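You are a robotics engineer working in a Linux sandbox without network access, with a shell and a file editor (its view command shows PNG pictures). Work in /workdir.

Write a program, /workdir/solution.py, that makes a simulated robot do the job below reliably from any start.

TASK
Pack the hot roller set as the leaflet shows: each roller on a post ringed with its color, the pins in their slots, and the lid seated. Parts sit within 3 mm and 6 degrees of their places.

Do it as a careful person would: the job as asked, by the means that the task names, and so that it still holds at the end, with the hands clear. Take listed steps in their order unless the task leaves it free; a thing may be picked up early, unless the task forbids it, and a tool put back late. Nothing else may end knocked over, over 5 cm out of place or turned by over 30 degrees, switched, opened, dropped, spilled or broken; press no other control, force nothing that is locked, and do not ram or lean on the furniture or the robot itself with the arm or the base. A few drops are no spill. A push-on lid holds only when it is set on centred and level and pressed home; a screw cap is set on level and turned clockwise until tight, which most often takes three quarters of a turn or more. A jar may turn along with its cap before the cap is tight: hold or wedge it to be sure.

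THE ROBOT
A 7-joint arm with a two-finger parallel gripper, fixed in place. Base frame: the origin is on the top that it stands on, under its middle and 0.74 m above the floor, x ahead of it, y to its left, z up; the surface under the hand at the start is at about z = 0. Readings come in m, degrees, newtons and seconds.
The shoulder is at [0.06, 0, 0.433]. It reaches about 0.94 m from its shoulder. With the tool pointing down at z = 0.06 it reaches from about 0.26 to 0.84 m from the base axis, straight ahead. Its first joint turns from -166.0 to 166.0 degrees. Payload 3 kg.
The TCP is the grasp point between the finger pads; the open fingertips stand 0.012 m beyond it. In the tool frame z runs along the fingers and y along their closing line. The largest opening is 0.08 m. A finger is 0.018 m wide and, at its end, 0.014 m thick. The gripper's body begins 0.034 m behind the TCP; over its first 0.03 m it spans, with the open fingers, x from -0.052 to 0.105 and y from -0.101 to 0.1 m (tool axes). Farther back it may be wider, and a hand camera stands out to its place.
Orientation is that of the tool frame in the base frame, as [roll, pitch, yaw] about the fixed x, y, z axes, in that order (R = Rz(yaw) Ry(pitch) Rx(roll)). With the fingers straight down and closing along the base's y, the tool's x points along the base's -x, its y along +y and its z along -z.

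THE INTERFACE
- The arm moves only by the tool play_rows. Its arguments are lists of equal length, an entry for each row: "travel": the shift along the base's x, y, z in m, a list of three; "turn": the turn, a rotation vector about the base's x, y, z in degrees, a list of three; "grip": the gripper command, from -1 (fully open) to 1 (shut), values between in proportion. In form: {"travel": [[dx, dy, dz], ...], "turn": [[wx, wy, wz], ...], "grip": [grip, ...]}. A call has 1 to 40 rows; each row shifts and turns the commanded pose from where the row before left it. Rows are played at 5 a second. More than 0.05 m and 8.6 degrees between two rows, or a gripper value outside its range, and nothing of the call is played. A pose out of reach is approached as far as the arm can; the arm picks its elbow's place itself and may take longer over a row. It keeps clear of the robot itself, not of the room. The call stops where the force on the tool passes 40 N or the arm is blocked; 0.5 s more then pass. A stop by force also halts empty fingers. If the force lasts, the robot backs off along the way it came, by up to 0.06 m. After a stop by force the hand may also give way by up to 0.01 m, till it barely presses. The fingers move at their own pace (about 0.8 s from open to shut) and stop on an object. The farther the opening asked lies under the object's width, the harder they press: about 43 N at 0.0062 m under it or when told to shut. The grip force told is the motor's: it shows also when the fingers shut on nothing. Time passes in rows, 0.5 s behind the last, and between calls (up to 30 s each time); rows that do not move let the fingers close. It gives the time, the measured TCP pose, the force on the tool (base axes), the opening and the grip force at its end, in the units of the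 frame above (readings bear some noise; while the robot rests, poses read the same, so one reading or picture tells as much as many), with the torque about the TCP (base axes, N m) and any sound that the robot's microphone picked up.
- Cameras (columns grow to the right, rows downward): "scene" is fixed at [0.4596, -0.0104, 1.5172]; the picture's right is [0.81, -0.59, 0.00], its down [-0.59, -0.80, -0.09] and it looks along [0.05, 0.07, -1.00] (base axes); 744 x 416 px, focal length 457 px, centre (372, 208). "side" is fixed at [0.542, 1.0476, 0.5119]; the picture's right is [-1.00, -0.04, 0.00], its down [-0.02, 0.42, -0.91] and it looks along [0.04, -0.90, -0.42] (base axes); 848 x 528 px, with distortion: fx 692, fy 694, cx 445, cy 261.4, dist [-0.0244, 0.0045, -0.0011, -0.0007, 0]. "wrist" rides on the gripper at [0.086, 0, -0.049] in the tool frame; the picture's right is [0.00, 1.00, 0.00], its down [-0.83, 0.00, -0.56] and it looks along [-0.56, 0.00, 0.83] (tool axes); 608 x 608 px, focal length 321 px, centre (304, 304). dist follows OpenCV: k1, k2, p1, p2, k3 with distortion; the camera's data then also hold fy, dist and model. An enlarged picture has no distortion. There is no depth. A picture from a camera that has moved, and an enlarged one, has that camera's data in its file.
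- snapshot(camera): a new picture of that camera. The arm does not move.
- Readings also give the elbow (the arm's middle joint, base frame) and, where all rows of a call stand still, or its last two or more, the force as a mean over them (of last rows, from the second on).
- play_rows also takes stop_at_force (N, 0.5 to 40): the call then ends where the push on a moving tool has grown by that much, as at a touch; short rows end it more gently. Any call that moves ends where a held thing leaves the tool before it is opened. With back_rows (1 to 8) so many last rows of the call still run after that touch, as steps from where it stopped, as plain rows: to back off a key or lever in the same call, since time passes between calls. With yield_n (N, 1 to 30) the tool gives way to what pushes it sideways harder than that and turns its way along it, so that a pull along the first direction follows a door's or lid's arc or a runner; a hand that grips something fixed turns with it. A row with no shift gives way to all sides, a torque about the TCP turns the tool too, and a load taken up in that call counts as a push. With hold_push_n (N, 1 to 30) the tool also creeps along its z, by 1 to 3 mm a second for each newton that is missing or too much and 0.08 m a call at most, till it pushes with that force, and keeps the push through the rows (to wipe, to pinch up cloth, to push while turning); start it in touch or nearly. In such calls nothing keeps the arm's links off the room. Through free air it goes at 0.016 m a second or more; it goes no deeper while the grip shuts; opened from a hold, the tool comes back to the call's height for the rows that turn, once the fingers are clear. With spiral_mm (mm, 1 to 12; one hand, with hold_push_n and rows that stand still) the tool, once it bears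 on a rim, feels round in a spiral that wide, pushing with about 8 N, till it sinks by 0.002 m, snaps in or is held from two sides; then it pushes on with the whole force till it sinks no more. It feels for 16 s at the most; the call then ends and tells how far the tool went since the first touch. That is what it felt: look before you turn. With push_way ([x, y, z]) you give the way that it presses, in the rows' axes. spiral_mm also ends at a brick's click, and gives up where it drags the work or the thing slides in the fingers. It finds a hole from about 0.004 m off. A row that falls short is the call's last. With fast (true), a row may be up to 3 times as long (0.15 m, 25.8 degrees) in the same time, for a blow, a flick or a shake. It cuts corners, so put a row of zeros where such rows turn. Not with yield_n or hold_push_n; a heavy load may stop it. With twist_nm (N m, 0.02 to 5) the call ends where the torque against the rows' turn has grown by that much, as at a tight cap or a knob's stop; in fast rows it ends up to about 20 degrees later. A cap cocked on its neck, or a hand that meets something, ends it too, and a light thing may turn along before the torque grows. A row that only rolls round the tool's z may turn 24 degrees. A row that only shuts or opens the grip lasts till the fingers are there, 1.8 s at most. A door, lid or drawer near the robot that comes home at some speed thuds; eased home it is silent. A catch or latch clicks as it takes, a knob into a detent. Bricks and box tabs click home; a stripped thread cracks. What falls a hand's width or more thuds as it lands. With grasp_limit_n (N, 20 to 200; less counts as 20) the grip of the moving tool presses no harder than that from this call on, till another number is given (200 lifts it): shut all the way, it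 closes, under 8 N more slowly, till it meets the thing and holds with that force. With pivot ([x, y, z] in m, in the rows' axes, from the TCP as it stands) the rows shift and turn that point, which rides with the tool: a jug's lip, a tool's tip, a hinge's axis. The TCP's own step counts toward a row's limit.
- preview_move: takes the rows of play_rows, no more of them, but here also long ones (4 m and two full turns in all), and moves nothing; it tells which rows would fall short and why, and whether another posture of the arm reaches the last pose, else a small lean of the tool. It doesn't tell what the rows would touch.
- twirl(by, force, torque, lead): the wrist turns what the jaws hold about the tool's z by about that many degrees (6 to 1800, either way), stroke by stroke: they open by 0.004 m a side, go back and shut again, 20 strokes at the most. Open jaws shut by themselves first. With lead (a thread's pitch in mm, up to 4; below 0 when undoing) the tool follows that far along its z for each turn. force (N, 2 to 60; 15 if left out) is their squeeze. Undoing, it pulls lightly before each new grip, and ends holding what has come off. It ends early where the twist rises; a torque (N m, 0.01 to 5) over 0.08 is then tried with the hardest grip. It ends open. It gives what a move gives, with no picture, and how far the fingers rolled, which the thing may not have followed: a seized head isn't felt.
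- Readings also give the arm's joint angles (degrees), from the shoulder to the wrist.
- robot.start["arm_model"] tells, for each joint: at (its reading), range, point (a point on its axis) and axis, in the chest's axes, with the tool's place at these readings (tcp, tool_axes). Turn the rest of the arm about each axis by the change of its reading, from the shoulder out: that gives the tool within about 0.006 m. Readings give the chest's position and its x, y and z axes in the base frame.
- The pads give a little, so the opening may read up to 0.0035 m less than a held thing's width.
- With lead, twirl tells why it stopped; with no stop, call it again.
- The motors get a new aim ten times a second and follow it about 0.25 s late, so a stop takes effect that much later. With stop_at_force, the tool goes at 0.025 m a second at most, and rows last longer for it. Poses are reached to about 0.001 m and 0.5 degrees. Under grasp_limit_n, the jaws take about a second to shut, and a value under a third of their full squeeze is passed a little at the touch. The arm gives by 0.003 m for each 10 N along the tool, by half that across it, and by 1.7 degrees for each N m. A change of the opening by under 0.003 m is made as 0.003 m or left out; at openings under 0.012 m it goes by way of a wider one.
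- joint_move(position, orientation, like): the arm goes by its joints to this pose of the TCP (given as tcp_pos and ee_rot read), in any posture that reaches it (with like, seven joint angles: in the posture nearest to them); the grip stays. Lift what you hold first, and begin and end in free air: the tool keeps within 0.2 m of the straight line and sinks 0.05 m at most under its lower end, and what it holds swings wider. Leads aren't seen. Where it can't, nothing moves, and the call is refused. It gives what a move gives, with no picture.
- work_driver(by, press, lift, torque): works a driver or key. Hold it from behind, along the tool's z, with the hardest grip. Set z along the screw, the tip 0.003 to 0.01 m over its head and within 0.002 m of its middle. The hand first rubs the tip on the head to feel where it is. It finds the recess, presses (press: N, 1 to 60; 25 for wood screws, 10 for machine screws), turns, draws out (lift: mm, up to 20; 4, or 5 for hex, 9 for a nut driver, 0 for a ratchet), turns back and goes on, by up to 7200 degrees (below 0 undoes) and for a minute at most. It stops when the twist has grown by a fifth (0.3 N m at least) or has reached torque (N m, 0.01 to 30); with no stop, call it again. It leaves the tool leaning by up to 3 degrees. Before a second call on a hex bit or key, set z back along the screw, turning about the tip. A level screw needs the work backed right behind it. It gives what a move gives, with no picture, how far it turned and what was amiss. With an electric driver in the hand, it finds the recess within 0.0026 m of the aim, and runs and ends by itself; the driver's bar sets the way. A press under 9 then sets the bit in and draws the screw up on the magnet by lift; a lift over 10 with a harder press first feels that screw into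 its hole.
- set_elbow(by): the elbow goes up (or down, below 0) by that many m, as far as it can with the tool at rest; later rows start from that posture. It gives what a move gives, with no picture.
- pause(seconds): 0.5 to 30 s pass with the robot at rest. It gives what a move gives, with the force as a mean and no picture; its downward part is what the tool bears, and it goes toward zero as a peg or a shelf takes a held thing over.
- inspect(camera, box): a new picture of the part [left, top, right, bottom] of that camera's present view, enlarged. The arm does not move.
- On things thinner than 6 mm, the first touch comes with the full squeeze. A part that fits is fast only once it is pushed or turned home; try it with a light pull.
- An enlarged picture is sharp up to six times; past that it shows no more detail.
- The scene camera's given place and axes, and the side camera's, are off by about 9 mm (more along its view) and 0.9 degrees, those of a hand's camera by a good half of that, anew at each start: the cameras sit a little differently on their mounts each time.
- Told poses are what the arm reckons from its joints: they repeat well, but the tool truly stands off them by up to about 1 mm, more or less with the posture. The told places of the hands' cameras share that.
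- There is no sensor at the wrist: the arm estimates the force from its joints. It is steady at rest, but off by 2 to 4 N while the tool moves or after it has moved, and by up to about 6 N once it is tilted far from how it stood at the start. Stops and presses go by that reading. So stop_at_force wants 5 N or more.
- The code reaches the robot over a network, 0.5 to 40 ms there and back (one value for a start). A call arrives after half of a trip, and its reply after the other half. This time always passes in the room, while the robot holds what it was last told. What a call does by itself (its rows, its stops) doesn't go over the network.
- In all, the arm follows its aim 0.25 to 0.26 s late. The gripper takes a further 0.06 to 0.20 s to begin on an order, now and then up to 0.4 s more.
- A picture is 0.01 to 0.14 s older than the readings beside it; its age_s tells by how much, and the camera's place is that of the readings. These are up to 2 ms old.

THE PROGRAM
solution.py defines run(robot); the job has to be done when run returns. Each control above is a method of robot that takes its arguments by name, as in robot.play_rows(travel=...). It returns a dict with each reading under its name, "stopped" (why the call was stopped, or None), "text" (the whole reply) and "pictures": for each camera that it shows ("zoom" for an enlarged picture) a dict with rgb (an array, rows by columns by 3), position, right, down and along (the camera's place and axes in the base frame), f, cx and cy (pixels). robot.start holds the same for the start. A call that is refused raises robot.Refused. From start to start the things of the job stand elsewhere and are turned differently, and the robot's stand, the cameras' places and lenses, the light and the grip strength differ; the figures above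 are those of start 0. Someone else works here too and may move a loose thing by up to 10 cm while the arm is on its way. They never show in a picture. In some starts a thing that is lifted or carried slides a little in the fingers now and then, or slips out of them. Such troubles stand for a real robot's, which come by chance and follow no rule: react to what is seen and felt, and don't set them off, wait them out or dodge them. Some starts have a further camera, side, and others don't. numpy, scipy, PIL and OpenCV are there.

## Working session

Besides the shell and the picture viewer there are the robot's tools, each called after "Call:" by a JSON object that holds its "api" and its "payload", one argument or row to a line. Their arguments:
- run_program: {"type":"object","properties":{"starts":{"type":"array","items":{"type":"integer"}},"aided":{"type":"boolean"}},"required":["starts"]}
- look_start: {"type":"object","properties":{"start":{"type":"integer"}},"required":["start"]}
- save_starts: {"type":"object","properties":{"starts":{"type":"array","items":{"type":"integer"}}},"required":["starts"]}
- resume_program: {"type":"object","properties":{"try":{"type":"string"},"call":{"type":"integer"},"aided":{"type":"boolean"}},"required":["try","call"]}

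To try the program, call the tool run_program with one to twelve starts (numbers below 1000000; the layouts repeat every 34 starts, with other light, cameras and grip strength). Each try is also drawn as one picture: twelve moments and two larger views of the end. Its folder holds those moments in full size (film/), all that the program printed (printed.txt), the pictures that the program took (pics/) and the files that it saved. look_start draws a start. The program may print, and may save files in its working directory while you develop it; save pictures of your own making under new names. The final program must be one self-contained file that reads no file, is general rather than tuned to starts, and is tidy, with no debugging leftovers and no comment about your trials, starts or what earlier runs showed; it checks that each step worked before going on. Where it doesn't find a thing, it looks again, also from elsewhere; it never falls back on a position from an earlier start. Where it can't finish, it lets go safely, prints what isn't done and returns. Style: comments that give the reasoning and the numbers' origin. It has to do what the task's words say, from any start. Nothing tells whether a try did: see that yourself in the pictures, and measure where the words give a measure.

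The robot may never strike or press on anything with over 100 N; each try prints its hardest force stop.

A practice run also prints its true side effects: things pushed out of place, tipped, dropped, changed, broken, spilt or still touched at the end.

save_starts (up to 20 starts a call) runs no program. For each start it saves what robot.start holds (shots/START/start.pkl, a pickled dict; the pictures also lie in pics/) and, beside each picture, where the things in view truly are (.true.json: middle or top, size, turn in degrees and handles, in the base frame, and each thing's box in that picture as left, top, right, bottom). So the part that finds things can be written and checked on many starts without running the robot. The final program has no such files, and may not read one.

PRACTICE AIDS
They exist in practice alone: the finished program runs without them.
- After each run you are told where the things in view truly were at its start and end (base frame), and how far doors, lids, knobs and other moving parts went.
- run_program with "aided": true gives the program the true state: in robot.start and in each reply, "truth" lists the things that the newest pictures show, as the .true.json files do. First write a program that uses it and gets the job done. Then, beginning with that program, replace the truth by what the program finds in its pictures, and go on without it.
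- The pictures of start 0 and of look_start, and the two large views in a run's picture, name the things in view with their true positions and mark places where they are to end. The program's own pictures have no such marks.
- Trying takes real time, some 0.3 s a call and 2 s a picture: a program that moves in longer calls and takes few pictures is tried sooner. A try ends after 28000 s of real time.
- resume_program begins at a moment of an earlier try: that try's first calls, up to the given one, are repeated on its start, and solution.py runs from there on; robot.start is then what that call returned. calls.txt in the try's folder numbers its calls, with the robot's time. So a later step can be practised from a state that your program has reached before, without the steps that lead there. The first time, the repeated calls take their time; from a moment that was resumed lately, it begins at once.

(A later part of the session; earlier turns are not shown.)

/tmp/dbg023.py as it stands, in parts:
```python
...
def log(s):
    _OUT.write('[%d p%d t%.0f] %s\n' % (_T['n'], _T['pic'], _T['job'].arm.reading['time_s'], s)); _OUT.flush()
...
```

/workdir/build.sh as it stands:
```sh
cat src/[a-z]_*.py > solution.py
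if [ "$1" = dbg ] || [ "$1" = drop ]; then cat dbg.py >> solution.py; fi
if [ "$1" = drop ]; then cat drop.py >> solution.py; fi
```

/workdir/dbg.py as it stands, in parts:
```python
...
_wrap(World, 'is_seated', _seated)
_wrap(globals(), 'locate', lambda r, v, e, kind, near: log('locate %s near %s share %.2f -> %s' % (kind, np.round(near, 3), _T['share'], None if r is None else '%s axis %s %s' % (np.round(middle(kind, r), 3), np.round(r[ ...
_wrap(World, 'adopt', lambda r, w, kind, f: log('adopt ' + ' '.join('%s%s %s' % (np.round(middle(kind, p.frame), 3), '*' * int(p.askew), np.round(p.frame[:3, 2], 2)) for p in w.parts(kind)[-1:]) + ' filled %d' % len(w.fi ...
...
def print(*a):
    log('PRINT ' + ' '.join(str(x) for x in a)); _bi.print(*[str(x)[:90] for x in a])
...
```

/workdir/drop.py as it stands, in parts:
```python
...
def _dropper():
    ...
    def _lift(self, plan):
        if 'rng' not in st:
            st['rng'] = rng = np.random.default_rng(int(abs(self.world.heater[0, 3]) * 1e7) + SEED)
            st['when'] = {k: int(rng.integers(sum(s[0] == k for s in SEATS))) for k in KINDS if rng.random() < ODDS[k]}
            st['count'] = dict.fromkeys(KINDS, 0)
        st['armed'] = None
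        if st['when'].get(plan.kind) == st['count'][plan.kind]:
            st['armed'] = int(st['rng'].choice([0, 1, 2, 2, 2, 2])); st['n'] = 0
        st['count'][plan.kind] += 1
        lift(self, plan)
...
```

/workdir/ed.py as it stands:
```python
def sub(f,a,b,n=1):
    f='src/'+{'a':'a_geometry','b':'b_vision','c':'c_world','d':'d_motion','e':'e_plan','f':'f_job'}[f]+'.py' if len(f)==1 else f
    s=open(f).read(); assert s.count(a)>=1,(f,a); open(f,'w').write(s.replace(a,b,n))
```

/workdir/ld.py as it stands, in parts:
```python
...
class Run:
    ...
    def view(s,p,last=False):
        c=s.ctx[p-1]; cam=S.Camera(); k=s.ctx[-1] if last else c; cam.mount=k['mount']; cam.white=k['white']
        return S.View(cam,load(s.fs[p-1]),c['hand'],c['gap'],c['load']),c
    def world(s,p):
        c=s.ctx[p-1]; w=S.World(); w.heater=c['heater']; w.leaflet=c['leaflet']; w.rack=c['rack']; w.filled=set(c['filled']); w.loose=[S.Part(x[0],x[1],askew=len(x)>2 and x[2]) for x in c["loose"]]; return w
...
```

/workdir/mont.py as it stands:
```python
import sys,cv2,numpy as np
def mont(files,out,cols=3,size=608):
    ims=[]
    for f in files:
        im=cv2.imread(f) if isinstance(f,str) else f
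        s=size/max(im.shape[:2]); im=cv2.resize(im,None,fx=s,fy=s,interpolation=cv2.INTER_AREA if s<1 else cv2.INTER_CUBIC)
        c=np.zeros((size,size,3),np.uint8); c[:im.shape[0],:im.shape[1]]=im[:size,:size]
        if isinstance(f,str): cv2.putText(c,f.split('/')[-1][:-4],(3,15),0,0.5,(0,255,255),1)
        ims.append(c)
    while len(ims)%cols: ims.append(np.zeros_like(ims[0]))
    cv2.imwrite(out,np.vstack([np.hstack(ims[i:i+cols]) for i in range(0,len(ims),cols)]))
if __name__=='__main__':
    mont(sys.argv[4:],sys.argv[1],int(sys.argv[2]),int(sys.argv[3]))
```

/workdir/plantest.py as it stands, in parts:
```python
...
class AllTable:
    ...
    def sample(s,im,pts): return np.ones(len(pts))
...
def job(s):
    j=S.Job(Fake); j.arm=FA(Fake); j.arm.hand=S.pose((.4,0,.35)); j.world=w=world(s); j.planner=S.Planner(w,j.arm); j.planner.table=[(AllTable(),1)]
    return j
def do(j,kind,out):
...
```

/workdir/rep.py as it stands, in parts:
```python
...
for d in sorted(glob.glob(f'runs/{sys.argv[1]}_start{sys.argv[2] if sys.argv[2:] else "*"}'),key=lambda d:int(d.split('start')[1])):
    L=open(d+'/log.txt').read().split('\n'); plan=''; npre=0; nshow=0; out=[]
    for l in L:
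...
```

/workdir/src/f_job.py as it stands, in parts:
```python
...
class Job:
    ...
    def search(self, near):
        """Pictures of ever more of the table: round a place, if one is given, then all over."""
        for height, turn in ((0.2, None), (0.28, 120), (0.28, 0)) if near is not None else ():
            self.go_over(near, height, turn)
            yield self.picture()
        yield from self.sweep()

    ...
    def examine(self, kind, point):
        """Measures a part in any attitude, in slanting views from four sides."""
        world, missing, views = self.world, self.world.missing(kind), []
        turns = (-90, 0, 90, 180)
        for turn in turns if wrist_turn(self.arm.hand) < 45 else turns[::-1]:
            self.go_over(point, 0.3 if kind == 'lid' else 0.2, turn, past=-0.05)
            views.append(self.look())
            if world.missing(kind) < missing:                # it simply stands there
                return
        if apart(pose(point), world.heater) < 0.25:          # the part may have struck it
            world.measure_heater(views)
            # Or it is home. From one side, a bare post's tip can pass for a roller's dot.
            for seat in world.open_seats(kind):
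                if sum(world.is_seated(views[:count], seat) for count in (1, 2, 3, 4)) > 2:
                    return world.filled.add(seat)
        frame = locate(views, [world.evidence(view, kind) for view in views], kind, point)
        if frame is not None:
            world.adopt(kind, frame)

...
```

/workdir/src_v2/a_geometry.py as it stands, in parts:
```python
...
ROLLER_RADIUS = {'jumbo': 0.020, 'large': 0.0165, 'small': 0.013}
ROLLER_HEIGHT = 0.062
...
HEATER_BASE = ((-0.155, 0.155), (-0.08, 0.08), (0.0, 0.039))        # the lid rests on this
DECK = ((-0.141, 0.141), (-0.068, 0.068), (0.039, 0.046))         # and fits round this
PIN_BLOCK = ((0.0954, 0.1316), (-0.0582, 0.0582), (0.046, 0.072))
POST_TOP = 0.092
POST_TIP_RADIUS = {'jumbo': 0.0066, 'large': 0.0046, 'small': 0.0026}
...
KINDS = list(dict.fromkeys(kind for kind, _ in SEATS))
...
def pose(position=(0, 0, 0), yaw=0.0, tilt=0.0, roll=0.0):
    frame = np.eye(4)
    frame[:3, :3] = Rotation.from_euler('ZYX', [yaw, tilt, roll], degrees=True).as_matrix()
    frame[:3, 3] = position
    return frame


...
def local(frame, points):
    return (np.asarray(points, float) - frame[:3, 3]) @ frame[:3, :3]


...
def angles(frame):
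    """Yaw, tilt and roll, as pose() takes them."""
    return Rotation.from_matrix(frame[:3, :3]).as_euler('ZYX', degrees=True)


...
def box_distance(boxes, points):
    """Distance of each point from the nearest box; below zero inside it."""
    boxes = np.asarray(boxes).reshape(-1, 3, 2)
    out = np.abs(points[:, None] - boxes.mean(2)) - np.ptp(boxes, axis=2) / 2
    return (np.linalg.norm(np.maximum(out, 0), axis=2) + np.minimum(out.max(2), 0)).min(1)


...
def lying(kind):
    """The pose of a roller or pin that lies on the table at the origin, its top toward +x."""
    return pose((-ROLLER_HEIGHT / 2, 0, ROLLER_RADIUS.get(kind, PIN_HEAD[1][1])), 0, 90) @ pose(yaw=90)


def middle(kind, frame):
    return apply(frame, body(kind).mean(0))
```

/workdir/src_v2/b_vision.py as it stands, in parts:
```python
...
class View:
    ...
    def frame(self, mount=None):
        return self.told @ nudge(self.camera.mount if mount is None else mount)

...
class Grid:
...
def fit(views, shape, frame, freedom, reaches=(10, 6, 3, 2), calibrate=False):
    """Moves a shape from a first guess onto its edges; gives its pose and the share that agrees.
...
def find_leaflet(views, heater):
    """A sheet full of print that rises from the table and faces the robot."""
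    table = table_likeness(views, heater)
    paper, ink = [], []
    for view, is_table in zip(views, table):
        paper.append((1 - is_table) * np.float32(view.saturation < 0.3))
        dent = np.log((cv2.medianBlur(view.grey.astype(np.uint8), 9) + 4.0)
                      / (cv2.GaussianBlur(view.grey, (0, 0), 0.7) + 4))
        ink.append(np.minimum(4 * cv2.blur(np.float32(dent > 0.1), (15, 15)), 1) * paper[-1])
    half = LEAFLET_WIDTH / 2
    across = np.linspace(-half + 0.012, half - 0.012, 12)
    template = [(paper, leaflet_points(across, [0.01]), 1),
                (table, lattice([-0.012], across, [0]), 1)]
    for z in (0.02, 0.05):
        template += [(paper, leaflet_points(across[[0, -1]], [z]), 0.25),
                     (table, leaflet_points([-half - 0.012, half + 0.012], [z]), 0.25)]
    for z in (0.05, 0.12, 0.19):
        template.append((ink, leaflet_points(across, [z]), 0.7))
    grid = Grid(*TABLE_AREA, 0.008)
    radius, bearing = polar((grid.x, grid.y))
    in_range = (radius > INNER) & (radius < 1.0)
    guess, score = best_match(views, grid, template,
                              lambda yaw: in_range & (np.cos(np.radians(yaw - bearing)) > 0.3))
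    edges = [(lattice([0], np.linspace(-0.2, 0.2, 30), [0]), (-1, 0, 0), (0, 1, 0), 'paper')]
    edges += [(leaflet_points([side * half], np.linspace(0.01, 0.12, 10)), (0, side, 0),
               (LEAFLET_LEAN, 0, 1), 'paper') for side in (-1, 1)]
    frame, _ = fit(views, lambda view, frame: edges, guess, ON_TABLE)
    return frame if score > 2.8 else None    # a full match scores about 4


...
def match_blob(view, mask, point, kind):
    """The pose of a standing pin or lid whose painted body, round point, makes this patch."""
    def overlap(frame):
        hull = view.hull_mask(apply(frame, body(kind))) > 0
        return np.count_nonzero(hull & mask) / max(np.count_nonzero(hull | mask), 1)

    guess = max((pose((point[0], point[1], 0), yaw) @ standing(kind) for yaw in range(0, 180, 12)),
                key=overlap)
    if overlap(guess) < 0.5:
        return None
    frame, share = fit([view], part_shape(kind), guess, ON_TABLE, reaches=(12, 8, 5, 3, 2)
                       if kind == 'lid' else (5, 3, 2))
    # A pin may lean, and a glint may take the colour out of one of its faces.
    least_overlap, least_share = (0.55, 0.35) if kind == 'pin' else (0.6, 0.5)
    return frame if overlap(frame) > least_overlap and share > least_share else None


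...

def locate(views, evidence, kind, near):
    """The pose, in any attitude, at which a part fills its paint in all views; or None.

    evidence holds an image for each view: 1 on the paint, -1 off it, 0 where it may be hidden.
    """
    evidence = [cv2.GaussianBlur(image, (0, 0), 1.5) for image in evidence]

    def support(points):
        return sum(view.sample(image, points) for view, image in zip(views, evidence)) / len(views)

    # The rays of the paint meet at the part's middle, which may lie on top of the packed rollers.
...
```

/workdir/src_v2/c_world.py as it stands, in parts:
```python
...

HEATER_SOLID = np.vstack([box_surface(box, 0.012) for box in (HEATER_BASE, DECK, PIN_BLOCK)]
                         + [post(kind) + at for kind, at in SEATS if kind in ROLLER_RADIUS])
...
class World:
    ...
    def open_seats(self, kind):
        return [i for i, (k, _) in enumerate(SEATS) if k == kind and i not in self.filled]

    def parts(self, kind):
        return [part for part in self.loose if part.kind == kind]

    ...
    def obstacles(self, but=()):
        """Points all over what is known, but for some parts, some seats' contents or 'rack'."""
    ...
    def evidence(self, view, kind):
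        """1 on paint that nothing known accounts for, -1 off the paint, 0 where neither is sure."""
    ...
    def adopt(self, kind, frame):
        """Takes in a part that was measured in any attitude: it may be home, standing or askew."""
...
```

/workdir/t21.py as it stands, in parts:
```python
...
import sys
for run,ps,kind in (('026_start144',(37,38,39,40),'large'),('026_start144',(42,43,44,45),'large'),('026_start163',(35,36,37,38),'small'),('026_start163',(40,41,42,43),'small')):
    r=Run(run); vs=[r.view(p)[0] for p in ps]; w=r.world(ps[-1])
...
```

View /workdir/pics/b163.png

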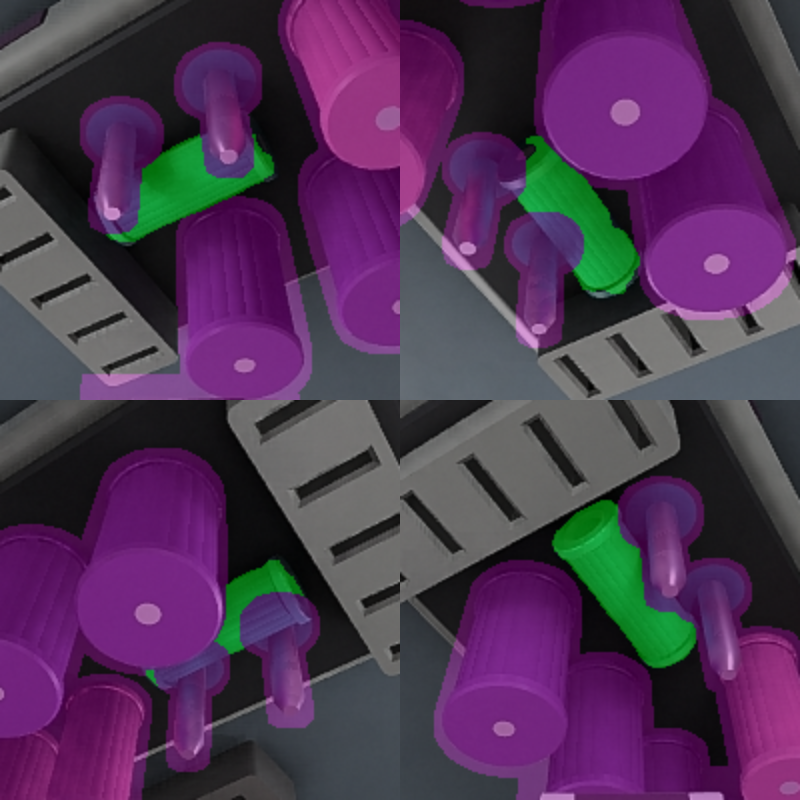

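```bash
cd /workdir && cat > t22.py <<'E'
from ld import *
import inspect
src=inspect.getsource(S.locate).replace("    frame, share = fit(","    print('  start',cells.reshape(-1,3)[solidity.argmax()].round(3),'swarm',middle(kind,frame).round(3),frame[:3,2].round(2),scores.max().round(2))\n    frame, share = fit(").replace("    return frame if","    print('  fit',middle(kind,frame).round(3),frame[:3,2].round(2),round(share,2))\n    return frame if")
exec(src,S.__dict__)
r=Run('026_start163')
L=[l for l in open(r.d+'/log.txt') if 'locate' in l]
import re
for l in L[:8]:
    p=int(re.search(r' p(\d+)',l).group(1)); near=np.array([float(x) for x in re.search(r'near \[(.*?)\]',l).group(1).split()])
    vs=[r.view(q)[0] for q in range(p-3,p+1)]; w=r.world(p); t=[x for x in r.ctx[p-1]['truth'] if 'small' in x['name'] and x['tilt']>5]
    print(p,t[0]['centre'] if t else None)
    S.locate(vs,[w.evidence(v,'small') for v in vs],'small',near)
E
python3 t22.py
```

```text
38 [0.243, 0.433, 0.059]
  start [0.234 0.429 0.054] swarm [0.235 0.422 0.037] [-0.36  0.37  0.86] 0.55
  fit [0.235 0.419 0.04 ] [-0.37  0.43  0.83] 0.36
43 [0.243, 0.433, 0.059]
  start [0.236 0.431 0.054] swarm [0.236 0.423 0.037] [-0.36  0.35  0.87] 0.55
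  fit [0.235 0.42  0.041] [-0.42  0.38  0.82] 0.33
51 [0.245, 0.421, 0.059]
  start [0.232 0.42  0.058] swarm [0.237 0.408 0.04 ] [-0.45  0.46  0.76] 0.58
  fit [0.243 0.407 0.041] [-0.48  0.48  0.74] 0.31
56 [0.245, 0.421, 0.059]
  start [0.233 0.417 0.054] swarm [0.237 0.409 0.039] [-0.44  0.4   0.8 ] 0.58
  fit [0.238 0.407 0.039] [-0.38  0.41  0.83] 0.25
74 [0.245, 0.421, 0.059]
  start [0.232 0.419 0.058] swarm [0.243 0.421 0.065] [0.91 0.17 0.38] 0.58
  fit [0.245 0.421 0.059] [0.99 0.17 0.01] 0.55
79 [0.245, 0.421, 0.059]
  start [0.235 0.419 0.058] swarm [0.238 0.408 0.038] [-0.43  0.56  0.71] 0.58
  fit [0.244 0.408 0.04 ] [-0.57  0.38  0.73] 0.29
85 [0.245, 0.421, 0.059]
  start [0.236 0.417 0.054] swarm [0.24  0.409 0.039] [-0.35  0.48  0.8 ] 0.59
  fit [0.245 0.407 0.04 ] [-0.51  0.47  0.72] 0.3
90 [0.245, 0.421, 0.059]
  start [0.238 0.42  0.058] swarm [0.245 0.409 0.04 ] [-0.38  0.48  0.79] 0.59
  fit [0.242 0.407 0.04 ] [-0.48  0.41  0.77] 0.27
```

```bash
cd /workdir && python3 - <<'E'
from ed import sub
sub('b','def locate(views, evidence, kind, near):','def locate(views, evidence, kind, near, heater):')
sub('b','''        return sum(view.sample(image, points) for view, image in zip(views, evidence)) / len(views)
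''','''        seen = sum(view.sample(image, points) for view, image in zip(views, evidence)) / len(views)
        depth = -box_distance(HEATER_BODY, local(heater, points).reshape(-1, 3))
        # No part can be inside the heater; the lid alone fits round it.
        return np.where((depth.reshape(seen.shape) > 0.002) & (kind != 'lid'), -1, seen)
''')
sub('b','''        return np.where((depth.reshape(seen.shape) > 0.002) & (kind != 'lid'), -1, seen)''','''        return np.where(depth.reshape(seen.shape) > 0.002, -1, seen)''')
sub('b','''        # No part can be inside the heater; the lid alone fits round it.
''','')
sub('b','''def support(points):
''','''def support(points):                     # whatever the paint says, nothing is inside the heater
''')
sub('a','POST_TOP = 0.092','HEATER_BODY = (HEATER_BASE, DECK, PIN_BLOCK)\nPOST_TOP = 0.092')
sub('c','for box in (HEATER_BASE, DECK, PIN_BLOCK)]','for box in HEATER_BODY]')
sub('f','''        frame = locate(views, [world.evidence(view, kind) for view in views], kind, point)''','''        evidence = [world.evidence(view, kind) for view in views]
        frame = locate(views, evidence, kind, point, world.heater)''')
sub('dbg.py','lambda r, v, e, kind, near: log','lambda r, v, e, kind, near, h: log')
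sub('t22.py',"'small',near)","'small',near,w.heater)")
E
sh build.sh; python3 t22.py
```

```text
38 [0.243, 0.433, 0.059]
  start [0.234 0.429 0.062] swarm [0.242 0.431 0.061] [-0.98 -0.09 -0.19] 0.53
  fit [0.243 0.433 0.059] [-0.99 -0.16 -0.01] 0.78
43 [0.243, 0.433, 0.059]
  start [0.236 0.431 0.062] swarm [0.243 0.431 0.061] [-0.98 -0.13 -0.18] 0.54
  fit [0.243 0.433 0.059] [-0.99 -0.16 -0.  ] 0.7
51 [0.245, 0.421, 0.059]
  start [0.236 0.42  0.062] swarm [0.244 0.42  0.061] [0.98 0.1  0.19] 0.56
  fit [0.245 0.421 0.06 ] [0.99 0.17 0.  ] 0.58
56 [0.245, 0.421, 0.059]
  start [0.237 0.421 0.062] swarm [0.244 0.422 0.06 ] [-0.98 -0.19 -0.09] 0.56
  fit [0.245 0.421 0.058] [-0.99 -0.16 -0.01] 0.52
74 [0.245, 0.421, 0.059]
  start [0.232 0.419 0.062] swarm [0.243 0.421 0.066] [0.9  0.17 0.39] 0.57
  fit [0.245 0.421 0.059] [0.99 0.17 0.02] 0.54
79 [0.245, 0.421, 0.059]
  start [0.235 0.419 0.062] swarm [0.244 0.42  0.061] [0.98 0.1  0.17] 0.55
  fit [0.245 0.421 0.059] [0.99 0.17 0.02] 0.55
85 [0.245, 0.421, 0.059]
  start [0.236 0.421 0.062] swarm [0.244 0.42  0.061] [0.98 0.1  0.17] 0.55
  fit [0.245 0.421 0.059] [0.99 0.16 0.02] 0.51
90 [0.245, 0.421, 0.059]
  start [0.238 0.42  0.062] swarm [0.244 0.419 0.063] [0.96 0.08 0.26] 0.53
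  fit [0.245 0.421 0.059] [ 0.99  0.16 -0.01] 0.52
```

```bash
cd /workdir && cat > t23.py <<'E'
import sys,numpy as np,time
from plantest import *
rng=np.random.default_rng(int(sys.argv[1]))
for it in range(int(sys.argv[2])):
    s=int(rng.integers(34)); j=job(s); w=j.world; kind=S.KINDS[rng.integers(3)]
    for k in S.KINDS[:S.KINDS.index(kind)]:
        w.filled|=set(w.open_seats(k)); [w.loose.remove(x) for x in w.parts(k)]
    n=rng.integers(len(w.parts(kind)))
    for i in rng.permutation(w.open_seats(kind))[:n]: w.filled.add(int(i)); w.loose.remove(w.parts(kind)[0])
    old=w.parts(kind)[0]; w.loose.remove(old)
    ob=w.obstacles(); ob=ob[ob[:,2]>.05]; R=S.ROLLER_RADIUS[kind]
    for _ in range(9999):
        L=S.pose((rng.uniform(-.13,.09),rng.uniform(-.06,.06),.046),rng.uniform(0,360))
        F=w.heater@L@S.lying(kind); q=S.local(F,ob)
        if np.maximum(np.hypot(q[:,0],q[:,1])-R,np.abs(q[:,2]-.031)-.031).min()>.001: break
    w.adopt(kind,F); out=[]; t0=time.time(); n=len(w.filled); f=sorted(w.filled)
    for _ in range(6):
        p=do(j,kind,out)
        if p is None or not any(x.askew for x in w.loose): break
    ok=p is not None and not any(x.askew for x in w.loose)
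    print('ok  ' if ok else 'FAIL',s,kind,L[:2,3].round(3),round(S.angles(L)[0]),f,' '.join(out),'%.0fs'%(time.time()-t0),flush=True)
E
export OMP_NUM_THREADS=1; (python3 t23.py 1 12 > o1.txt & python3 t23.py 2 12 > o2.txt; wait); cat o1.txt o2.txt | cut -c1-150
```

```text
FAIL 16 large [ 0.062 -0.01 ] 30 [0, 1, 2, 3, 4, 6] FAIL:large(0.31) 2s
FAIL 30 small [ 0.058 -0.008] 1 [0, 1, 2, 3, 4, 5, 6] FAIL:small(0.33) 8s
ok   32 jumbo [-0.126 -0.007] 17 [] ju:~L*W ju:!R2*t-60d27m-5 3s
ok   29 jumbo [-0.023 -0.002] -13 [] ju:~L*W ju:*t65d13 6s
ok   4 large [ 0.036 -0.01 ] -35 [0, 1, 2, 3, 5, 6] la:~L*t-75m-6 la:*t65 4s
ok   31 jumbo [-0.017 -0.004] -1 [0, 3] ju:~L*W ju:*t-60d13m-5 6s
ok   19 large [-0.129 -0.06 ] -53 [0, 1, 2, 3, 5, 6] la:*t65 3s
FAIL 25 small [ 0.061 -0.003] -156 [0, 1, 2, 3, 4, 5, 6] sm:t10 FAIL:small(0.46) 6s
FAIL 31 small [ 0.061 -0.005] -169 [0, 1, 2, 3, 4, 5, 6, 7] FAIL:small(0.43) 2s
FAIL 7 small [ 0.038 -0.006] 159 [0, 1, 2, 3, 4, 5, 6] FAIL:small(0.39) 8s
ok   10 jumbo [ 0.031 -0.008] -1 [1, 3] ju:~L*W ju:*t65d27m0 5s
FAIL 30 large [ 0.033 -0.011] 1 [0, 1, 2, 3, 6] FAIL:large(0.34) 7s
ok   28 jumbo [-0.108 -0.006] 176 [] ju:~L*W ju:*t65d13m-5 4s
FAIL 21 large [ 0.046 -0.011] -179 [0, 1, 2, 3, 4] FAIL:large(0.46) 6s
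ok   31 large [-0.004 -0.008] -5 [0, 1, 2, 3] la:~L*Wm0 la:*t65d27m-12 5s
FAIL 2 jumbo [0.023 0.002] 40 [0] ju:t10 FAIL:jumbo(0.27) 14s
FAIL 32 jumbo [-0.037 -0.001] 11 [3] ju:t10 FAIL:jumbo(0.40) 11s
ok   3 jumbo [-0.033  0.005] -158 [0] ju:~L*t-75m-3 ju:*t65m0 8s
FAIL 16 small [-0.105 -0.005] 178 [0, 1, 2, 3, 4, 5, 6, 7] FAIL:small(0.38) 1s
FAIL 0 large [-0.033 -0.013] -148 [0, 1, 2, 3] la:t30 la:t10 FAIL:large(0.51) 12s
FAIL 1 jumbo [-0.083 -0.006] -146 [0, 2, 3] FAIL:jumbo(0.41) 1s
FAIL 7 small [ 0.06  -0.006] 174 [0, 1, 2, 3, 4, 5, 6, 7] FAIL:small(0.41) 2s
ok   13 jumbo [-0.122 -0.007] -176 [1] ju:*t-20 4s
FAIL 19 jumbo [ 0.016 -0.009] 11 [0, 2, 3] FAIL:jumbo(0.33) 2s
```

```bash
cd /workdir && python3 - <<'E'
from ed import sub
sub('e','''            holds += [(0.031, max(radius + rise, low), yaw, ROLLER_HEIGHT)      # end to end
                      for yaw in (90, -90) for rise in (0, 0.008)]
''','''            # End to end. On the heater's deck, the highest of these clears the packed rollers.
            holds += [(0.031, max(z, low), yaw, ROLLER_HEIGHT)
                      for yaw in (90, -90) for z in (radius, radius + 0.008, 0.031)]
''')
E
sh build.sh; export OMP_NUM_THREADS=1; (python3 t23.py 1 12 > o1.txt & python3 t23.py 2 12 > o2.txt; wait); cat o1.txt o2.txt | cut -c1-150
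```

```text
FAIL 16 large [ 0.062 -0.01 ] 30 [0, 1, 2, 3, 4, 6] FAIL:large(0.31) 2s
FAIL 30 small [ 0.058 -0.008] 1 [0, 1, 2, 3, 4, 5, 6] FAIL:small(0.33) 9s
ok   32 jumbo [-0.126 -0.007] 17 [] ju:~L*W ju:!R2*t-60d27m-5 3s
ok   29 jumbo [-0.023 -0.002] -13 [] ju:~L*W ju:*t65d13 6s
ok   4 large [ 0.036 -0.01 ] -35 [0, 1, 2, 3, 5, 6] la:~L*t-75m-6 la:*t65 4s
ok   31 jumbo [-0.017 -0.004] -1 [0, 3] ju:~L*W ju:*t-60d13m-5 6s
ok   19 large [-0.129 -0.06 ] -53 [0, 1, 2, 3, 5, 6] la:*t65 3s
FAIL 25 small [ 0.061 -0.003] -156 [0, 1, 2, 3, 4, 5, 6] sm:t10 FAIL:small(0.46) 7s
FAIL 31 small [ 0.061 -0.005] -169 [0, 1, 2, 3, 4, 5, 6, 7] FAIL:small(0.43) 2s
FAIL 7 small [ 0.038 -0.006] 159 [0, 1, 2, 3, 4, 5, 6] FAIL:small(0.39) 9s
ok   10 jumbo [ 0.031 -0.008] -1 [1, 3] ju:~L*W ju:*t65d27m0 6s
ok   30 large [ 0.033 -0.011] 1 [0, 1, 2, 3, 6] la:~L*Wm-3 la:*t-60d13m-5 6s
ok   28 jumbo [-0.108 -0.006] 176 [] ju:~L*W ju:*t65d13m-5 4s
FAIL 21 large [ 0.046 -0.011] -179 [0, 1, 2, 3, 4] FAIL:large(0.46) 7s
ok   31 large [-0.004 -0.008] -5 [0, 1, 2, 3] la:~L*Wm0 la:*t65d27m-12 6s
FAIL 2 jumbo [0.023 0.002] 40 [0] ju:t10 FAIL:jumbo(0.27) 14s
ok   32 jumbo [-0.037 -0.001] 11 [3] ju:~L*Wm-1 ju:!R2*t-60d27m-12 3s
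ok   3 jumbo [-0.033  0.005] -158 [0] ju:~L*t-75m-3 ju:*t65m0 9s
ok   16 small [-0.105 -0.005] 178 [0, 1, 2, 3, 4, 5, 6, 7] sm:~L*Wm-3 sm:*t65d13 6s
FAIL 0 large [-0.033 -0.013] -148 [0, 1, 2, 3] la:t30 la:t10 FAIL:large(0.51) 13s
FAIL 1 jumbo [-0.083 -0.006] -146 [0, 2, 3] FAIL:jumbo(0.41) 1s
FAIL 7 small [ 0.06  -0.006] 174 [0, 1, 2, 3, 4, 5, 6, 7] FAIL:small(0.41) 2s
ok   13 jumbo [-0.122 -0.007] -176 [1] ju:*t-20 4s
ok   19 jumbo [ 0.016 -0.009] 11 [0, 2, 3] ju:~L*Wm-4 ju:~L*t90 ju:*t65d20m-4 8s/workdir/t23.py:18: UserWarning: Gimbal lock detected. Setting third angle to zero since it is not possible to uniquely determine all angles.
  p=do(j,kind,out)
```

```bash
cd /workdir && sed -i 's/^ODDS = .*/ODDS = dict(jumbo=0, large=0, small=0, pin=1, lid=0)/' drop.py && sed -i 's/choice(\[0, 1, 2, 2, 2, 2\])/choice([0, 1, 2, 2, 2])/; s/k = min(int(st\[.rng.\].integers(len(path))), 35)/k = int(st["rng"].integers(min(len(path), 10)))/' drop.py && sh build.sh drop && grep -n "k = " drop.py
```

```text
21:                k = int(st["rng"].integers(min(len(path), 10)))
```

Call:
{"api": "run_program", "payload": {
  "starts": [165,168,169,136,139,143],
  "aided": true
}}

```text
start 165: the program ran to its end; ended at 668 s after 482 calls; force stops 0; side effects: none; picture: runs/027_start165/film.png
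truly, at the start (base frame, m): roller heater middle [0.121, 0.374, 0.046], turned -3.0 degrees; jumbo roller middle [0.214, 0.211, 0.031], turned -28.0 degrees; jumbo roller middle [0.452, 0.218, 0.031], turned -54.0 degrees; jumbo roller middle [0.412, 0.093, 0.031], turned 87.0 degrees; jumbo roller middle [0.294, 0.088, 0.031], turned 93.0 degrees; large roller middle [0.368, -0.084, 0.031], turned 93.0 degrees; large roller middle [0.201, -0.186, 0.031], turned -171.0 degrees; large roller middle [0.374, -0.167, 0.031], turned -169.0 degrees; small roller middle [0.456, 0.007, 0.031], turned 65.0 degrees; small roller middle [0.314, -0.062, 0.031], turned -44.0 degrees; roller pin middle [0.35, 0.486, 0.035], turned -51.0 degrees; roller pin middle [0.374, 0.505, 0.035], turned -51.0 degrees; roller pin middle [0.397, 0.524, 0.035], turned -51.0 degrees; roller pin middle [0.418, 0.541, 0.035], turned -51.0 degrees; roller pin middle [0.441, 0.56, 0.035], turned -51.0 degrees; roller lid middle [0.315, 0.721, 0.051], turned 2.0 degrees
truly, at the end (base frame, m): roller heater middle [0.121, 0.374, 0.046], turned -3.0 degrees; jumbo roller middle [0.122, 0.406, 0.077], turned 46.0 degrees; jumbo roller middle [0.177, 0.403, 0.077], turned 33.0 degrees; jumbo roller middle [0.068, 0.409, 0.077], turned -171.0 degrees; jumbo roller middle [0.012, 0.411, 0.077], turned 165.0 degrees; large roller middle [0.099, 0.34, 0.077], turned 90.0 degrees; large roller middle [0.005, 0.345, 0.077], turned -7.0 degrees; large roller middle [0.052, 0.343, 0.077], turned -127.0 degrees; small roller middle [0.143, 0.338, 0.077], turned -163.0 degrees; small roller middle [0.184, 0.336, 0.077], turned 87.0 degrees; roller pin middle [0.234, 0.37, 0.08], turned 177.0 degrees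; roller pin middle [0.232, 0.319, 0.08], turned 177.0 degrees; roller pin middle [0.232, 0.345, 0.08], turned 177.0 degrees; roller pin middle [0.235, 0.393, 0.08], turned 177.0 degrees; roller pin middle [0.236, 0.416, 0.08], turned -3.0 degrees; roller lid middle [0.12, 0.374, 0.09], turned 177.0 degrees
Setback: the jumbo roller slipped out of the fingers.
Setback: the pin slipped out of the fingers.
Done: all rollers and pins are packed and the lid is seated.

start 168: the program ran to its end; ended at 544 s after 414 calls; force stops 0; side effects: none; picture: runs/027_start168/film.png
truly, at the start (base frame, m): roller heater middle [0.421, -0.106, 0.046], turned 80.0 degrees; jumbo roller middle [-0.017, -0.347, 0.031], turned -71.0 degrees; jumbo roller middle [-0.033, -0.264, 0.031], turned -88.0 degrees; jumbo roller middle [0.111, -0.247, 0.031], turned 42.0 degrees; jumbo roller middle [0.328, -0.325, 0.031], turned 77.0 degrees; large roller middle [0.235, -0.415, 0.031], turned 161.0 degrees; large roller middle [0.255, -0.334, 0.031], turned 10.0 degrees; large roller middle [0.505, -0.383, 0.031], turned -146.0 degrees; small roller middle [0.11, -0.447, 0.031], turned -119.0 degrees; small roller middle [0.34, -0.414, 0.031], turned 147.0 degrees; roller pin middle [0.629, -0.33, 0.035], turned 152.0 degrees; roller pin middle [0.615, -0.357, 0.035], turned 152.0 degrees; roller pin middle [0.601, -0.383, 0.035], turned 152.0 degrees; roller pin middle [0.588, -0.407, 0.035], turned 152.0 degrees; roller pin middle [0.574, -0.433, 0.035], turned 152.0 degrees; roller lid middle [0.827, -0.3, 0.051], turned 111.0 degrees
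truly, at the end (base frame, m): roller heater middle [0.421, -0.106, 0.046], turned 80.0 degrees; jumbo roller middle [0.389, -0.1, 0.077], turned 53.0 degrees; jumbo roller middle [0.379, -0.155, 0.077], turned 36.0 degrees; jumbo roller middle [0.37, -0.209, 0.077], turned 93.0 degrees; jumbo roller middle [0.399, -0.046, 0.077], turned 171.0 degrees; large roller middle [0.435, -0.224, 0.077], turned 166.0 degrees; large roller middle [0.443, -0.179, 0.077], turned -16.0 degrees; large roller middle [0.451, -0.132, 0.077], turned 158.0 degrees; small roller middle [0.459, -0.088, 0.077], turned -10.0 degrees; small roller middle [0.467, -0.048, 0.077], turned -135.0 degrees; roller pin middle [0.393, 0.014, 0.08], turned -100.0 degrees; roller pin middle [0.419, 0.009, 0.08], turned -100.0 degrees; roller pin middle [0.44, 0.006, 0.08], turned -100.0 degrees; roller pin middle [0.49, -0.003, 0.08], turned 80.0 degrees; roller pin middle [0.463, 0.001, 0.08], turned -100.0 degrees; roller lid middle [0.421, -0.106, 0.09], turned -100.0 degrees
Setback: the pin slipped out of the fingers.
Done: all rollers and pins are packed and the lid is seated.

start 169: the program ran to its end; ended at 517 s after 394 calls; force stops 0; side effects: none; picture: runs/027_start169/film.png
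truly, at the start (base frame, m): roller heater middle [0.514, 0.26, 0.046], turned -33.0 degrees; jumbo roller middle [0.31, 0.201, 0.031], turned -56.0 degrees; jumbo roller middle [0.382, -0.082, 0.031], turned 71.0 degrees; jumbo roller middle [0.461, 0.024, 0.031], turned -155.0 degrees; jumbo roller middle [0.284, 0.003, 0.031], turned -58.0 degrees; large roller middle [0.612, 0.024, 0.031], turned 121.0 degrees; large roller middle [0.503, -0.156, 0.031], turned 143.0 degrees; large roller middle [0.264, 0.143, 0.031], turned -52.0 degrees; small roller middle [0.719, 0.151, 0.031], turned -7.0 degrees; small roller middle [0.477, -0.084, 0.031], turned 93.0 degrees; roller pin middle [0.673, 0.377, 0.035], turned -144.0 degrees; roller pin middle [0.691, 0.353, 0.035], turned -144.0 degrees; roller pin middle [0.709, 0.329, 0.035], turned -144.0 degrees; roller pin middle [0.725, 0.307, 0.035], turned -144.0 degrees; roller pin middle [0.742, 0.283, 0.035], turned -144.0 degrees; roller lid middle [0.766, 0.514, 0.051], turned -29.0 degrees
truly, at the end (base frame, m): roller heater middle [0.514, 0.26, 0.046], turned -33.0 degrees; jumbo roller middle [0.44, 0.347, 0.077], turned -14.0 degrees; jumbo roller middle [0.531, 0.286, 0.077], turned 84.0 degrees; jumbo roller middle [0.577, 0.256, 0.077], turned -173.0 degrees; jumbo roller middle [0.486, 0.317, 0.077], turned -17.0 degrees; large roller middle [0.4, 0.292, 0.077], turned 118.0 degrees; large roller middle [0.438, 0.267, 0.077], turned 139.0 degrees; large roller middle [0.478, 0.241, 0.077], turned -70.0 degrees; small roller middle [0.515, 0.217, 0.077], turned -41.0 degrees; small roller middle [0.549, 0.194, 0.077], turned -168.0 degrees; roller pin middle [0.582, 0.157, 0.08], turned 147.0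 degrees; roller pin middle [0.596, 0.178, 0.08], turned 147.0 degrees; roller pin middle [0.622, 0.219, 0.08], turned -33.0 degrees; roller pin middle [0.635, 0.239, 0.08], turned 147.0 degrees; roller pin middle [0.609, 0.199, 0.08], turned 147.0 degrees; roller lid middle [0.515, 0.26, 0.09], turned -33.0 degrees
Setback: the pin slipped out of the fingers.
Done: all rollers and pins are packed and the lid is seated.

start 136: the program ran to its end; ended at 653 s after 495 calls; force stops 0; side effects: none; picture: runs/027_start136/film.png
truly, at the start (base frame, m): roller heater middle [0.527, 0.205, 0.046], turned 138.0 degrees; jumbo roller middle [0.533, -0.122, 0.031], turned -173.0 degrees; jumbo roller middle [0.678, -0.003, 0.031], turned 80.0 degrees; jumbo roller middle [0.577, -0.043, 0.031], turned -25.0 degrees; jumbo roller middle [0.393, -0.036, 0.031], turned -174.0 degrees; large roller middle [0.501, -0.294, 0.031], turned -152.0 degrees; large roller middle [0.195, -0.226, 0.031], turned 10.0 degrees; large roller middle [0.23, -0.022, 0.031], turned -23.0 degrees; small roller middle [0.271, 0.096, 0.031], turned 64.0 degrees; small roller middle [0.37, -0.336, 0.031], turned 129.0 degrees; roller pin middle [0.66, 0.385, 0.035], turned -160.0 degrees; roller pin middle [0.67, 0.357, 0.035], turned -160.0 degrees; roller pin middle [0.68, 0.329, 0.035], turned -160.0 degrees; roller pin middle [0.69, 0.304, 0.035], turned -160.0 degrees; roller pin middle [0.7, 0.276, 0.035], turned -160.0 degrees; roller lid middle [0.817, 0.433, 0.051], turned 134.0 degrees
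truly, at the end (base frame, m): roller heater middle [0.527, 0.205, 0.046], turned 138.0 degrees; jumbo roller middle [0.465, 0.216, 0.077], turned -168.0 degrees; jumbo roller middle [0.506, 0.181, 0.077], turned 69.0 degrees; jumbo roller middle [0.589, 0.108, 0.077], turned -23.0 degrees; jumbo roller middle [0.547, 0.144, 0.077], turned 173.0 degrees; large roller middle [0.601, 0.186, 0.077], turned -148.0 degrees; large roller middle [0.566, 0.218, 0.077], turned 133.0 degrees; large roller middle [0.637, 0.155, 0.077], turned -34.0 degrees; small roller middle [0.502, 0.274, 0.077], turned 112.0 degrees; small roller middle [0.532, 0.247, 0.077], turned 150.0 degrees; roller pin middle [0.59, 0.407, 0.003], turned -153.0 degrees; roller pin middle [0.67, 0.357, 0.035], turned -160.0 degrees; roller pin middle [0.68, 0.329, 0.035], turned -160.0 degrees; roller pin middle [0.69, 0.304, 0.035], turned -160.0 degrees; roller pin middle [0.7, 0.276, 0.035], turned -160.0 degrees; roller lid middle [0.817, 0.433, 0.051], turned 134.0 degrees
Setback: the pin slipped out of the fingers.
Setback: the fingers did not get hold of the pin.
Setback: the fingers did not get hold of the pin.
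Setback: the fingers did not get hold of the pin.
Setback: the fingers did not get hold of the pin.
Setback: the fingers did not get hold of the pin.
Setback: the fingers did not get hold of the pin.
solution.py:1999: UserWarning: Gimbal lock detected. Setting third angle to zero since it is not possible to uniquely determine all angles.
  r = f(*a, **k); after(r, *a, **k); return r
Setback: the fingers did not get hold of the pin.
Not done; still to be packed: 5 x pin, 1 x lid.

start 139: the program ran to its end; ended at 476 s after 374 calls; force stops 0; side effects: none; picture: runs/027_start139/film.png
truly, at the start (base frame, m): roller heater middle [0.393, 0.244, 0.046], turned 83.0 degrees; jumbo roller middle [0.21, -0.202, 0.031], turned -71.0 degrees; jumbo roller middle [0.252, 0.339, 0.031], turned 156.0 degrees; jumbo roller middle [0.191, 0.266, 0.031], turned 5.0 degrees; jumbo roller middle [0.193, -0.015, 0.031], turned 131.0 degrees; large roller middle [0.271, 0.005, 0.031], turned -131.0 degrees; large roller middle [0.334, -0.09, 0.031], turned -42.0 degrees; large roller middle [0.382, -0.022, 0.031], turned -171.0 degrees; small roller middle [0.14, 0.347, 0.031], turned -140.0 degrees; small roller middle [0.273, -0.108, 0.031], turned 6.0 degrees; roller pin middle [0.31, 0.464, 0.035], turned -87.0 degrees; roller pin middle [0.34, 0.466, 0.035], turned -87.0 degrees; roller pin middle [0.37, 0.467, 0.035], turned -87.0 degrees; roller pin middle [0.397, 0.469, 0.035], turned -87.0 degrees; roller pin middle [0.427, 0.471, 0.035], turned -87.0 degrees; roller lid middle [0.313, 0.712, 0.051], turned -70.0 degrees
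truly, at the end (base frame, m): roller heater middle [0.393, 0.244, 0.046], turned 83.0 degrees; jumbo roller middle [0.368, 0.303, 0.077], turned 26.0 degrees; jumbo roller middle [0.348, 0.139, 0.077], turned 103.0 degrees; jumbo roller middle [0.362, 0.248, 0.077], turned -138.0 degrees; jumbo roller middle [0.355, 0.194, 0.077], turned 49.0 degrees; large roller middle [0.426, 0.22, 0.077], turned -93.0 degrees; large roller middle [0.415, 0.127, 0.077], turned 71.0 degrees; large roller middle [0.42, 0.173, 0.077], turned -73.0 degrees; small roller middle [0.436, 0.305, 0.077], turned 155.0 degrees; small roller middle [0.431, 0.264, 0.077], turned 90.0 degrees; roller pin middle [0.432, 0.354, 0.08], turned -97.0 degrees; roller pin middle [0.453, 0.35, 0.08], turned -97.0 degrees; roller pin middle [0.408, 0.357, 0.08], turned -97.0 degrees; roller pin middle [0.384, 0.359, 0.08], turned -97.0 degrees; roller pin middle [0.358, 0.362, 0.08], turned -97.0 degrees; roller lid middle [0.394, 0.245, 0.09], turned -97.0 degrees
Setback: the pin slipped out of the fingers.
Done: all rollers and pins are packed and the lid is seated.

start 143: the program ran to its end; ended at 515 s after 419 calls; force stops 0; side effects: none; picture: runs/027_start143/film.png
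truly, at the start (base frame, m): roller heater middle [0.382, 0.033, 0.046], turned 38.0 degrees; jumbo roller middle [0.174, -0.198, 0.031], turned 171.0 degrees; jumbo roller middle [0.184, -0.074, 0.031], turned 19.0 degrees; jumbo roller middle [0.248, -0.172, 0.031], turned -37.0 degrees; jumbo roller middle [0.108, -0.37, 0.031], turned 111.0 degrees; large roller middle [0.224, -0.249, 0.031], turned -108.0 degrees; large roller middle [0.278, -0.279, 0.031], turned -35.0 degrees; large roller middle [0.341, -0.238, 0.031], turned 11.0 degrees; small roller middle [0.328, -0.45, 0.031], turned -143.0 degrees; small roller middle [0.301, -0.385, 0.031], turned -33.0 degrees; roller pin middle [0.513, 0.194, 0.035], turned -133.0 degrees; roller pin middle [0.536, 0.174, 0.035], turned -133.0 degrees; roller pin middle [0.558, 0.154, 0.035], turned -133.0 degrees; roller pin middle [0.577, 0.135, 0.035], turned -133.0 degrees; roller pin middle [0.599, 0.115, 0.035], turned -133.0 degrees; roller lid middle [0.722, 0.258, 0.051], turned -6.0 degrees
truly, at the end (base frame, m): roller heater middle [0.382, 0.033, 0.046], turned 38.0 degrees; jumbo roller middle [0.319, 0.024, 0.077], turned -151.0 degrees; jumbo roller middle [0.406, 0.091, 0.077], turned 56.0 degrees; jumbo roller middle [0.363, 0.058, 0.077], turned 16.0 degrees; jumbo roller middle [0.276, -0.009, 0.077], turned -167.0 degrees; large roller middle [0.388, -0.007, 0.077], turned -24.0 degrees; large roller middle [0.351, -0.036, 0.077], turned -12.0 degrees; large roller middle [0.313, -0.064, 0.077], turned 34.0 degrees; small roller middle [0.455, 0.044, 0.077], turned -91.0 degrees; small roller middle [0.423, 0.02, 0.077], turned 36.0 degrees; roller pin middle [0.502, 0.063, 0.08],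 turned -142.0 degrees; roller pin middle [0.471, 0.103, 0.08], turned -142.0 degrees; roller pin middle [0.443, 0.139, 0.08], turned -142.0 degrees; roller pin middle [0.458, 0.12, 0.08], turned -142.0 degrees; roller pin middle [0.487, 0.081, 0.08], turned -142.0 degrees; roller lid middle [0.383, 0.032, 0.09], turned 38.0 degrees
Setback: the pin slipped out of the fingers.
Setback: the fingers did not get hold of the pin.
Done: all rollers and pins are packed and the lid is seated.
```

```bash
cd /workdir; for s in 165 168 169 139 143; do echo == $s; grep "DROP\|locate\|plan.*\*\|PRINT S" runs/027_start$s/log.txt | cut -c1-160; done; echo; grep -A30 DROP runs/027_start136/log.txt | cut -c1-170
```

```text
== 165
[70 p15 t92] PRINT Setback: the jumbo roller slipped out of the fingers.
[85 p20 t109] locate jumbo near [0.201 0.196 0.04 ] share 0.79 -> [0.205 0.196 0.02 ] axis [-0.43 -0.9   0.01] ERR(-1.6 -0.9 0.3 tilt 90)
[87 p20 t109] plan jumbo* m3.7 z0.031 [-165.    0.] w0.062 s0.0120 pick r0.24 [101. -30.] place r0.48 [70.  0.] drop 0.000 seat None
[121 p27 t158] locate jumbo near [0.381 0.355 0.04 ] share 0.84 -> [0.378 0.362 0.02 ] axis [-0.88 -0.47  0.01] ERR(-2.1 0.1 0.1 tilt 90)
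[123 p27 t158] plan jumbo* m-3.5 z0.031 [-90. -60.] w0.040 s0.0120 pick r0.48 [159.  30.] place r0.42 [186. -60.] drop 0.007 seat 2
[425 p71 t599] DROP pin phase 2 row 0/1 at [0.395 0.523 0.125]
[427 p71 t604] PRINT Setback: the pin slipped out of the fingers.
== 168
[328 p54 t435] DROP pin phase 1 row 0/1 at [ 0.585 -0.41   0.097]
[330 p54 t440] PRINT Setback: the pin slipped out of the fingers.
== 169
[264 p43 t346] DROP pin phase 1 row 0/1 at [0.743 0.28  0.096]
[266 p43 t351] PRINT Setback: the pin slipped out of the fingers.
== 139
[242 p40 t328] DROP pin phase 3 row 9/10 at [0.456 0.352 0.182]
[244 p40 t332] PRINT Setback: the pin slipped out of the fingers.
== 143
[281 p46 t365] DROP pin phase 2 row 0/1 at [0.558 0.155 0.128]
[283 p46 t370] PRINT Setback: the pin slipped out of the fingers.
[307 p48 t395] PRINT Setback: the fingers did not get hold of the pin.

[252 p45 t331] DROP pin phase 3 row 5/21 at [0.588 0.358 0.197]
[254 p45 t336] PRINT Setback: the pin slipped out of the fingers.
[254 p45 t336] seek pin missing 1 near [0.588 0.359 0.197]
[271 p50 t355] heater True share 0.71 moved 1.3 ERR(-0.4 -2.3 0.0 yaw0.4 tilt 0)
[271 p50 t355] seated 9 False share 0.25 off [-9.5 -5.2  0. ] [-25.9   0.    0. ]
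[271 p50 t355] seated 9 False share 0.25 off [-1.   0.6  0. ] [-0.1  0.   0. ]
[271 p50 t355] seated 9 False share 0.06 off [2.1 2.6 0. ] [-0.1  0.   0. ]
[271 p50 t355] seated 9 False share 0.00 off [0. 0. 0.] [-0.  0.  0.]
[271 p50 t355] seated 10 False share 0.31 off [12.3 -5.   0. ] [-16.3   0.    0. ]
[271 p50 t355] seated 10 False share 0.00 off [0. 0. 0.] [-0.  0.  0.]
[271 p50 t355] seated 10 False share 0.04 off [ 2.1 -0.6  0. ] [0. 0. 0.]
[271 p50 t355] seated 10 False share 0.00 off [0. 0. 0.] [-0.  0.  0.]
[271 p50 t355] seated 11 False share 0.48 off [-5.5  1.6  0. ] [3.2 0.  0. ]
[271 p50 t355] seated 11 False share 0.00 off [0. 0. 0.] [-0.  0.  0.]
[271 p50 t355] seated 11 False share 0.00 off [0. 0. 0.] [-0.  0.  0.]
[271 p50 t355] seated 11 False share 0.00 off [0. 0. 0.] [-0.  0.  0.]
[271 p50 t355] seated 12 False share 0.00 off [0. 0. 0.] [-0.  0.  0.]
[271 p50 t355] seated 12 False share 0.00 off [0. 0. 0.] [-0.  0.  0.]
[271 p50 t355] seated 12 False share 0.00 off [0. 0. 0.] [-0.  0.  0.]
[271 p50 t355] seated 12 False share 0.00 off [0. 0. 0.] [-0.  0.  0.]
[271 p50 t355] seated 13 False share 0.00 off [0. 0. 0.] [-0.  0.  0.]
[271 p50 t355] seated 13 False share 0.00 off [0. 0. 0.] [-0.  0.  0.]
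[271 p50 t355] seated 13 False share 0.00 off [0. 0. 0.] [-0.  0.  0.]
[271 p50 t355] seated 13 False share 0.00 off [0. 0. 0.] [-0.  0.  0.]
[271 p50 t355] locate pin near [0.58  0.412 0.04 ] share 0.36 -> [0.575 0.426 0.003] axis [-0.75 -0.65 -0.13] ERR(1.2 31.5 3.4 yaw36.5 tilt 90)
[271 p50 t355] adopt [0.575 0.426 0.003]* [-0.76 -0.65  0.  ] filled 9
[273 p50 t355] plan pin* m2.1 z0.052 [-90. -60.] w0.023 s0.0120 pick r0.67 [181.  30.] place r0.51 [191. -60.] drop 0.014 seat 10
[277 p51 t361] approach True ERR(1.4 31.7 0.0 yaw-89.1 tilt 90)
[283 p51 t371] PRINT Setback: the fingers did not get hold of the pin.
[283 p51 t371] seek pin missing 1 near [0.575 0.426 0.003]
[299 p56 t388] heater True share 0.70 moved 0.4 ERR(-0.7 -2.1 0.0 yaw0.4 tilt 0)
```

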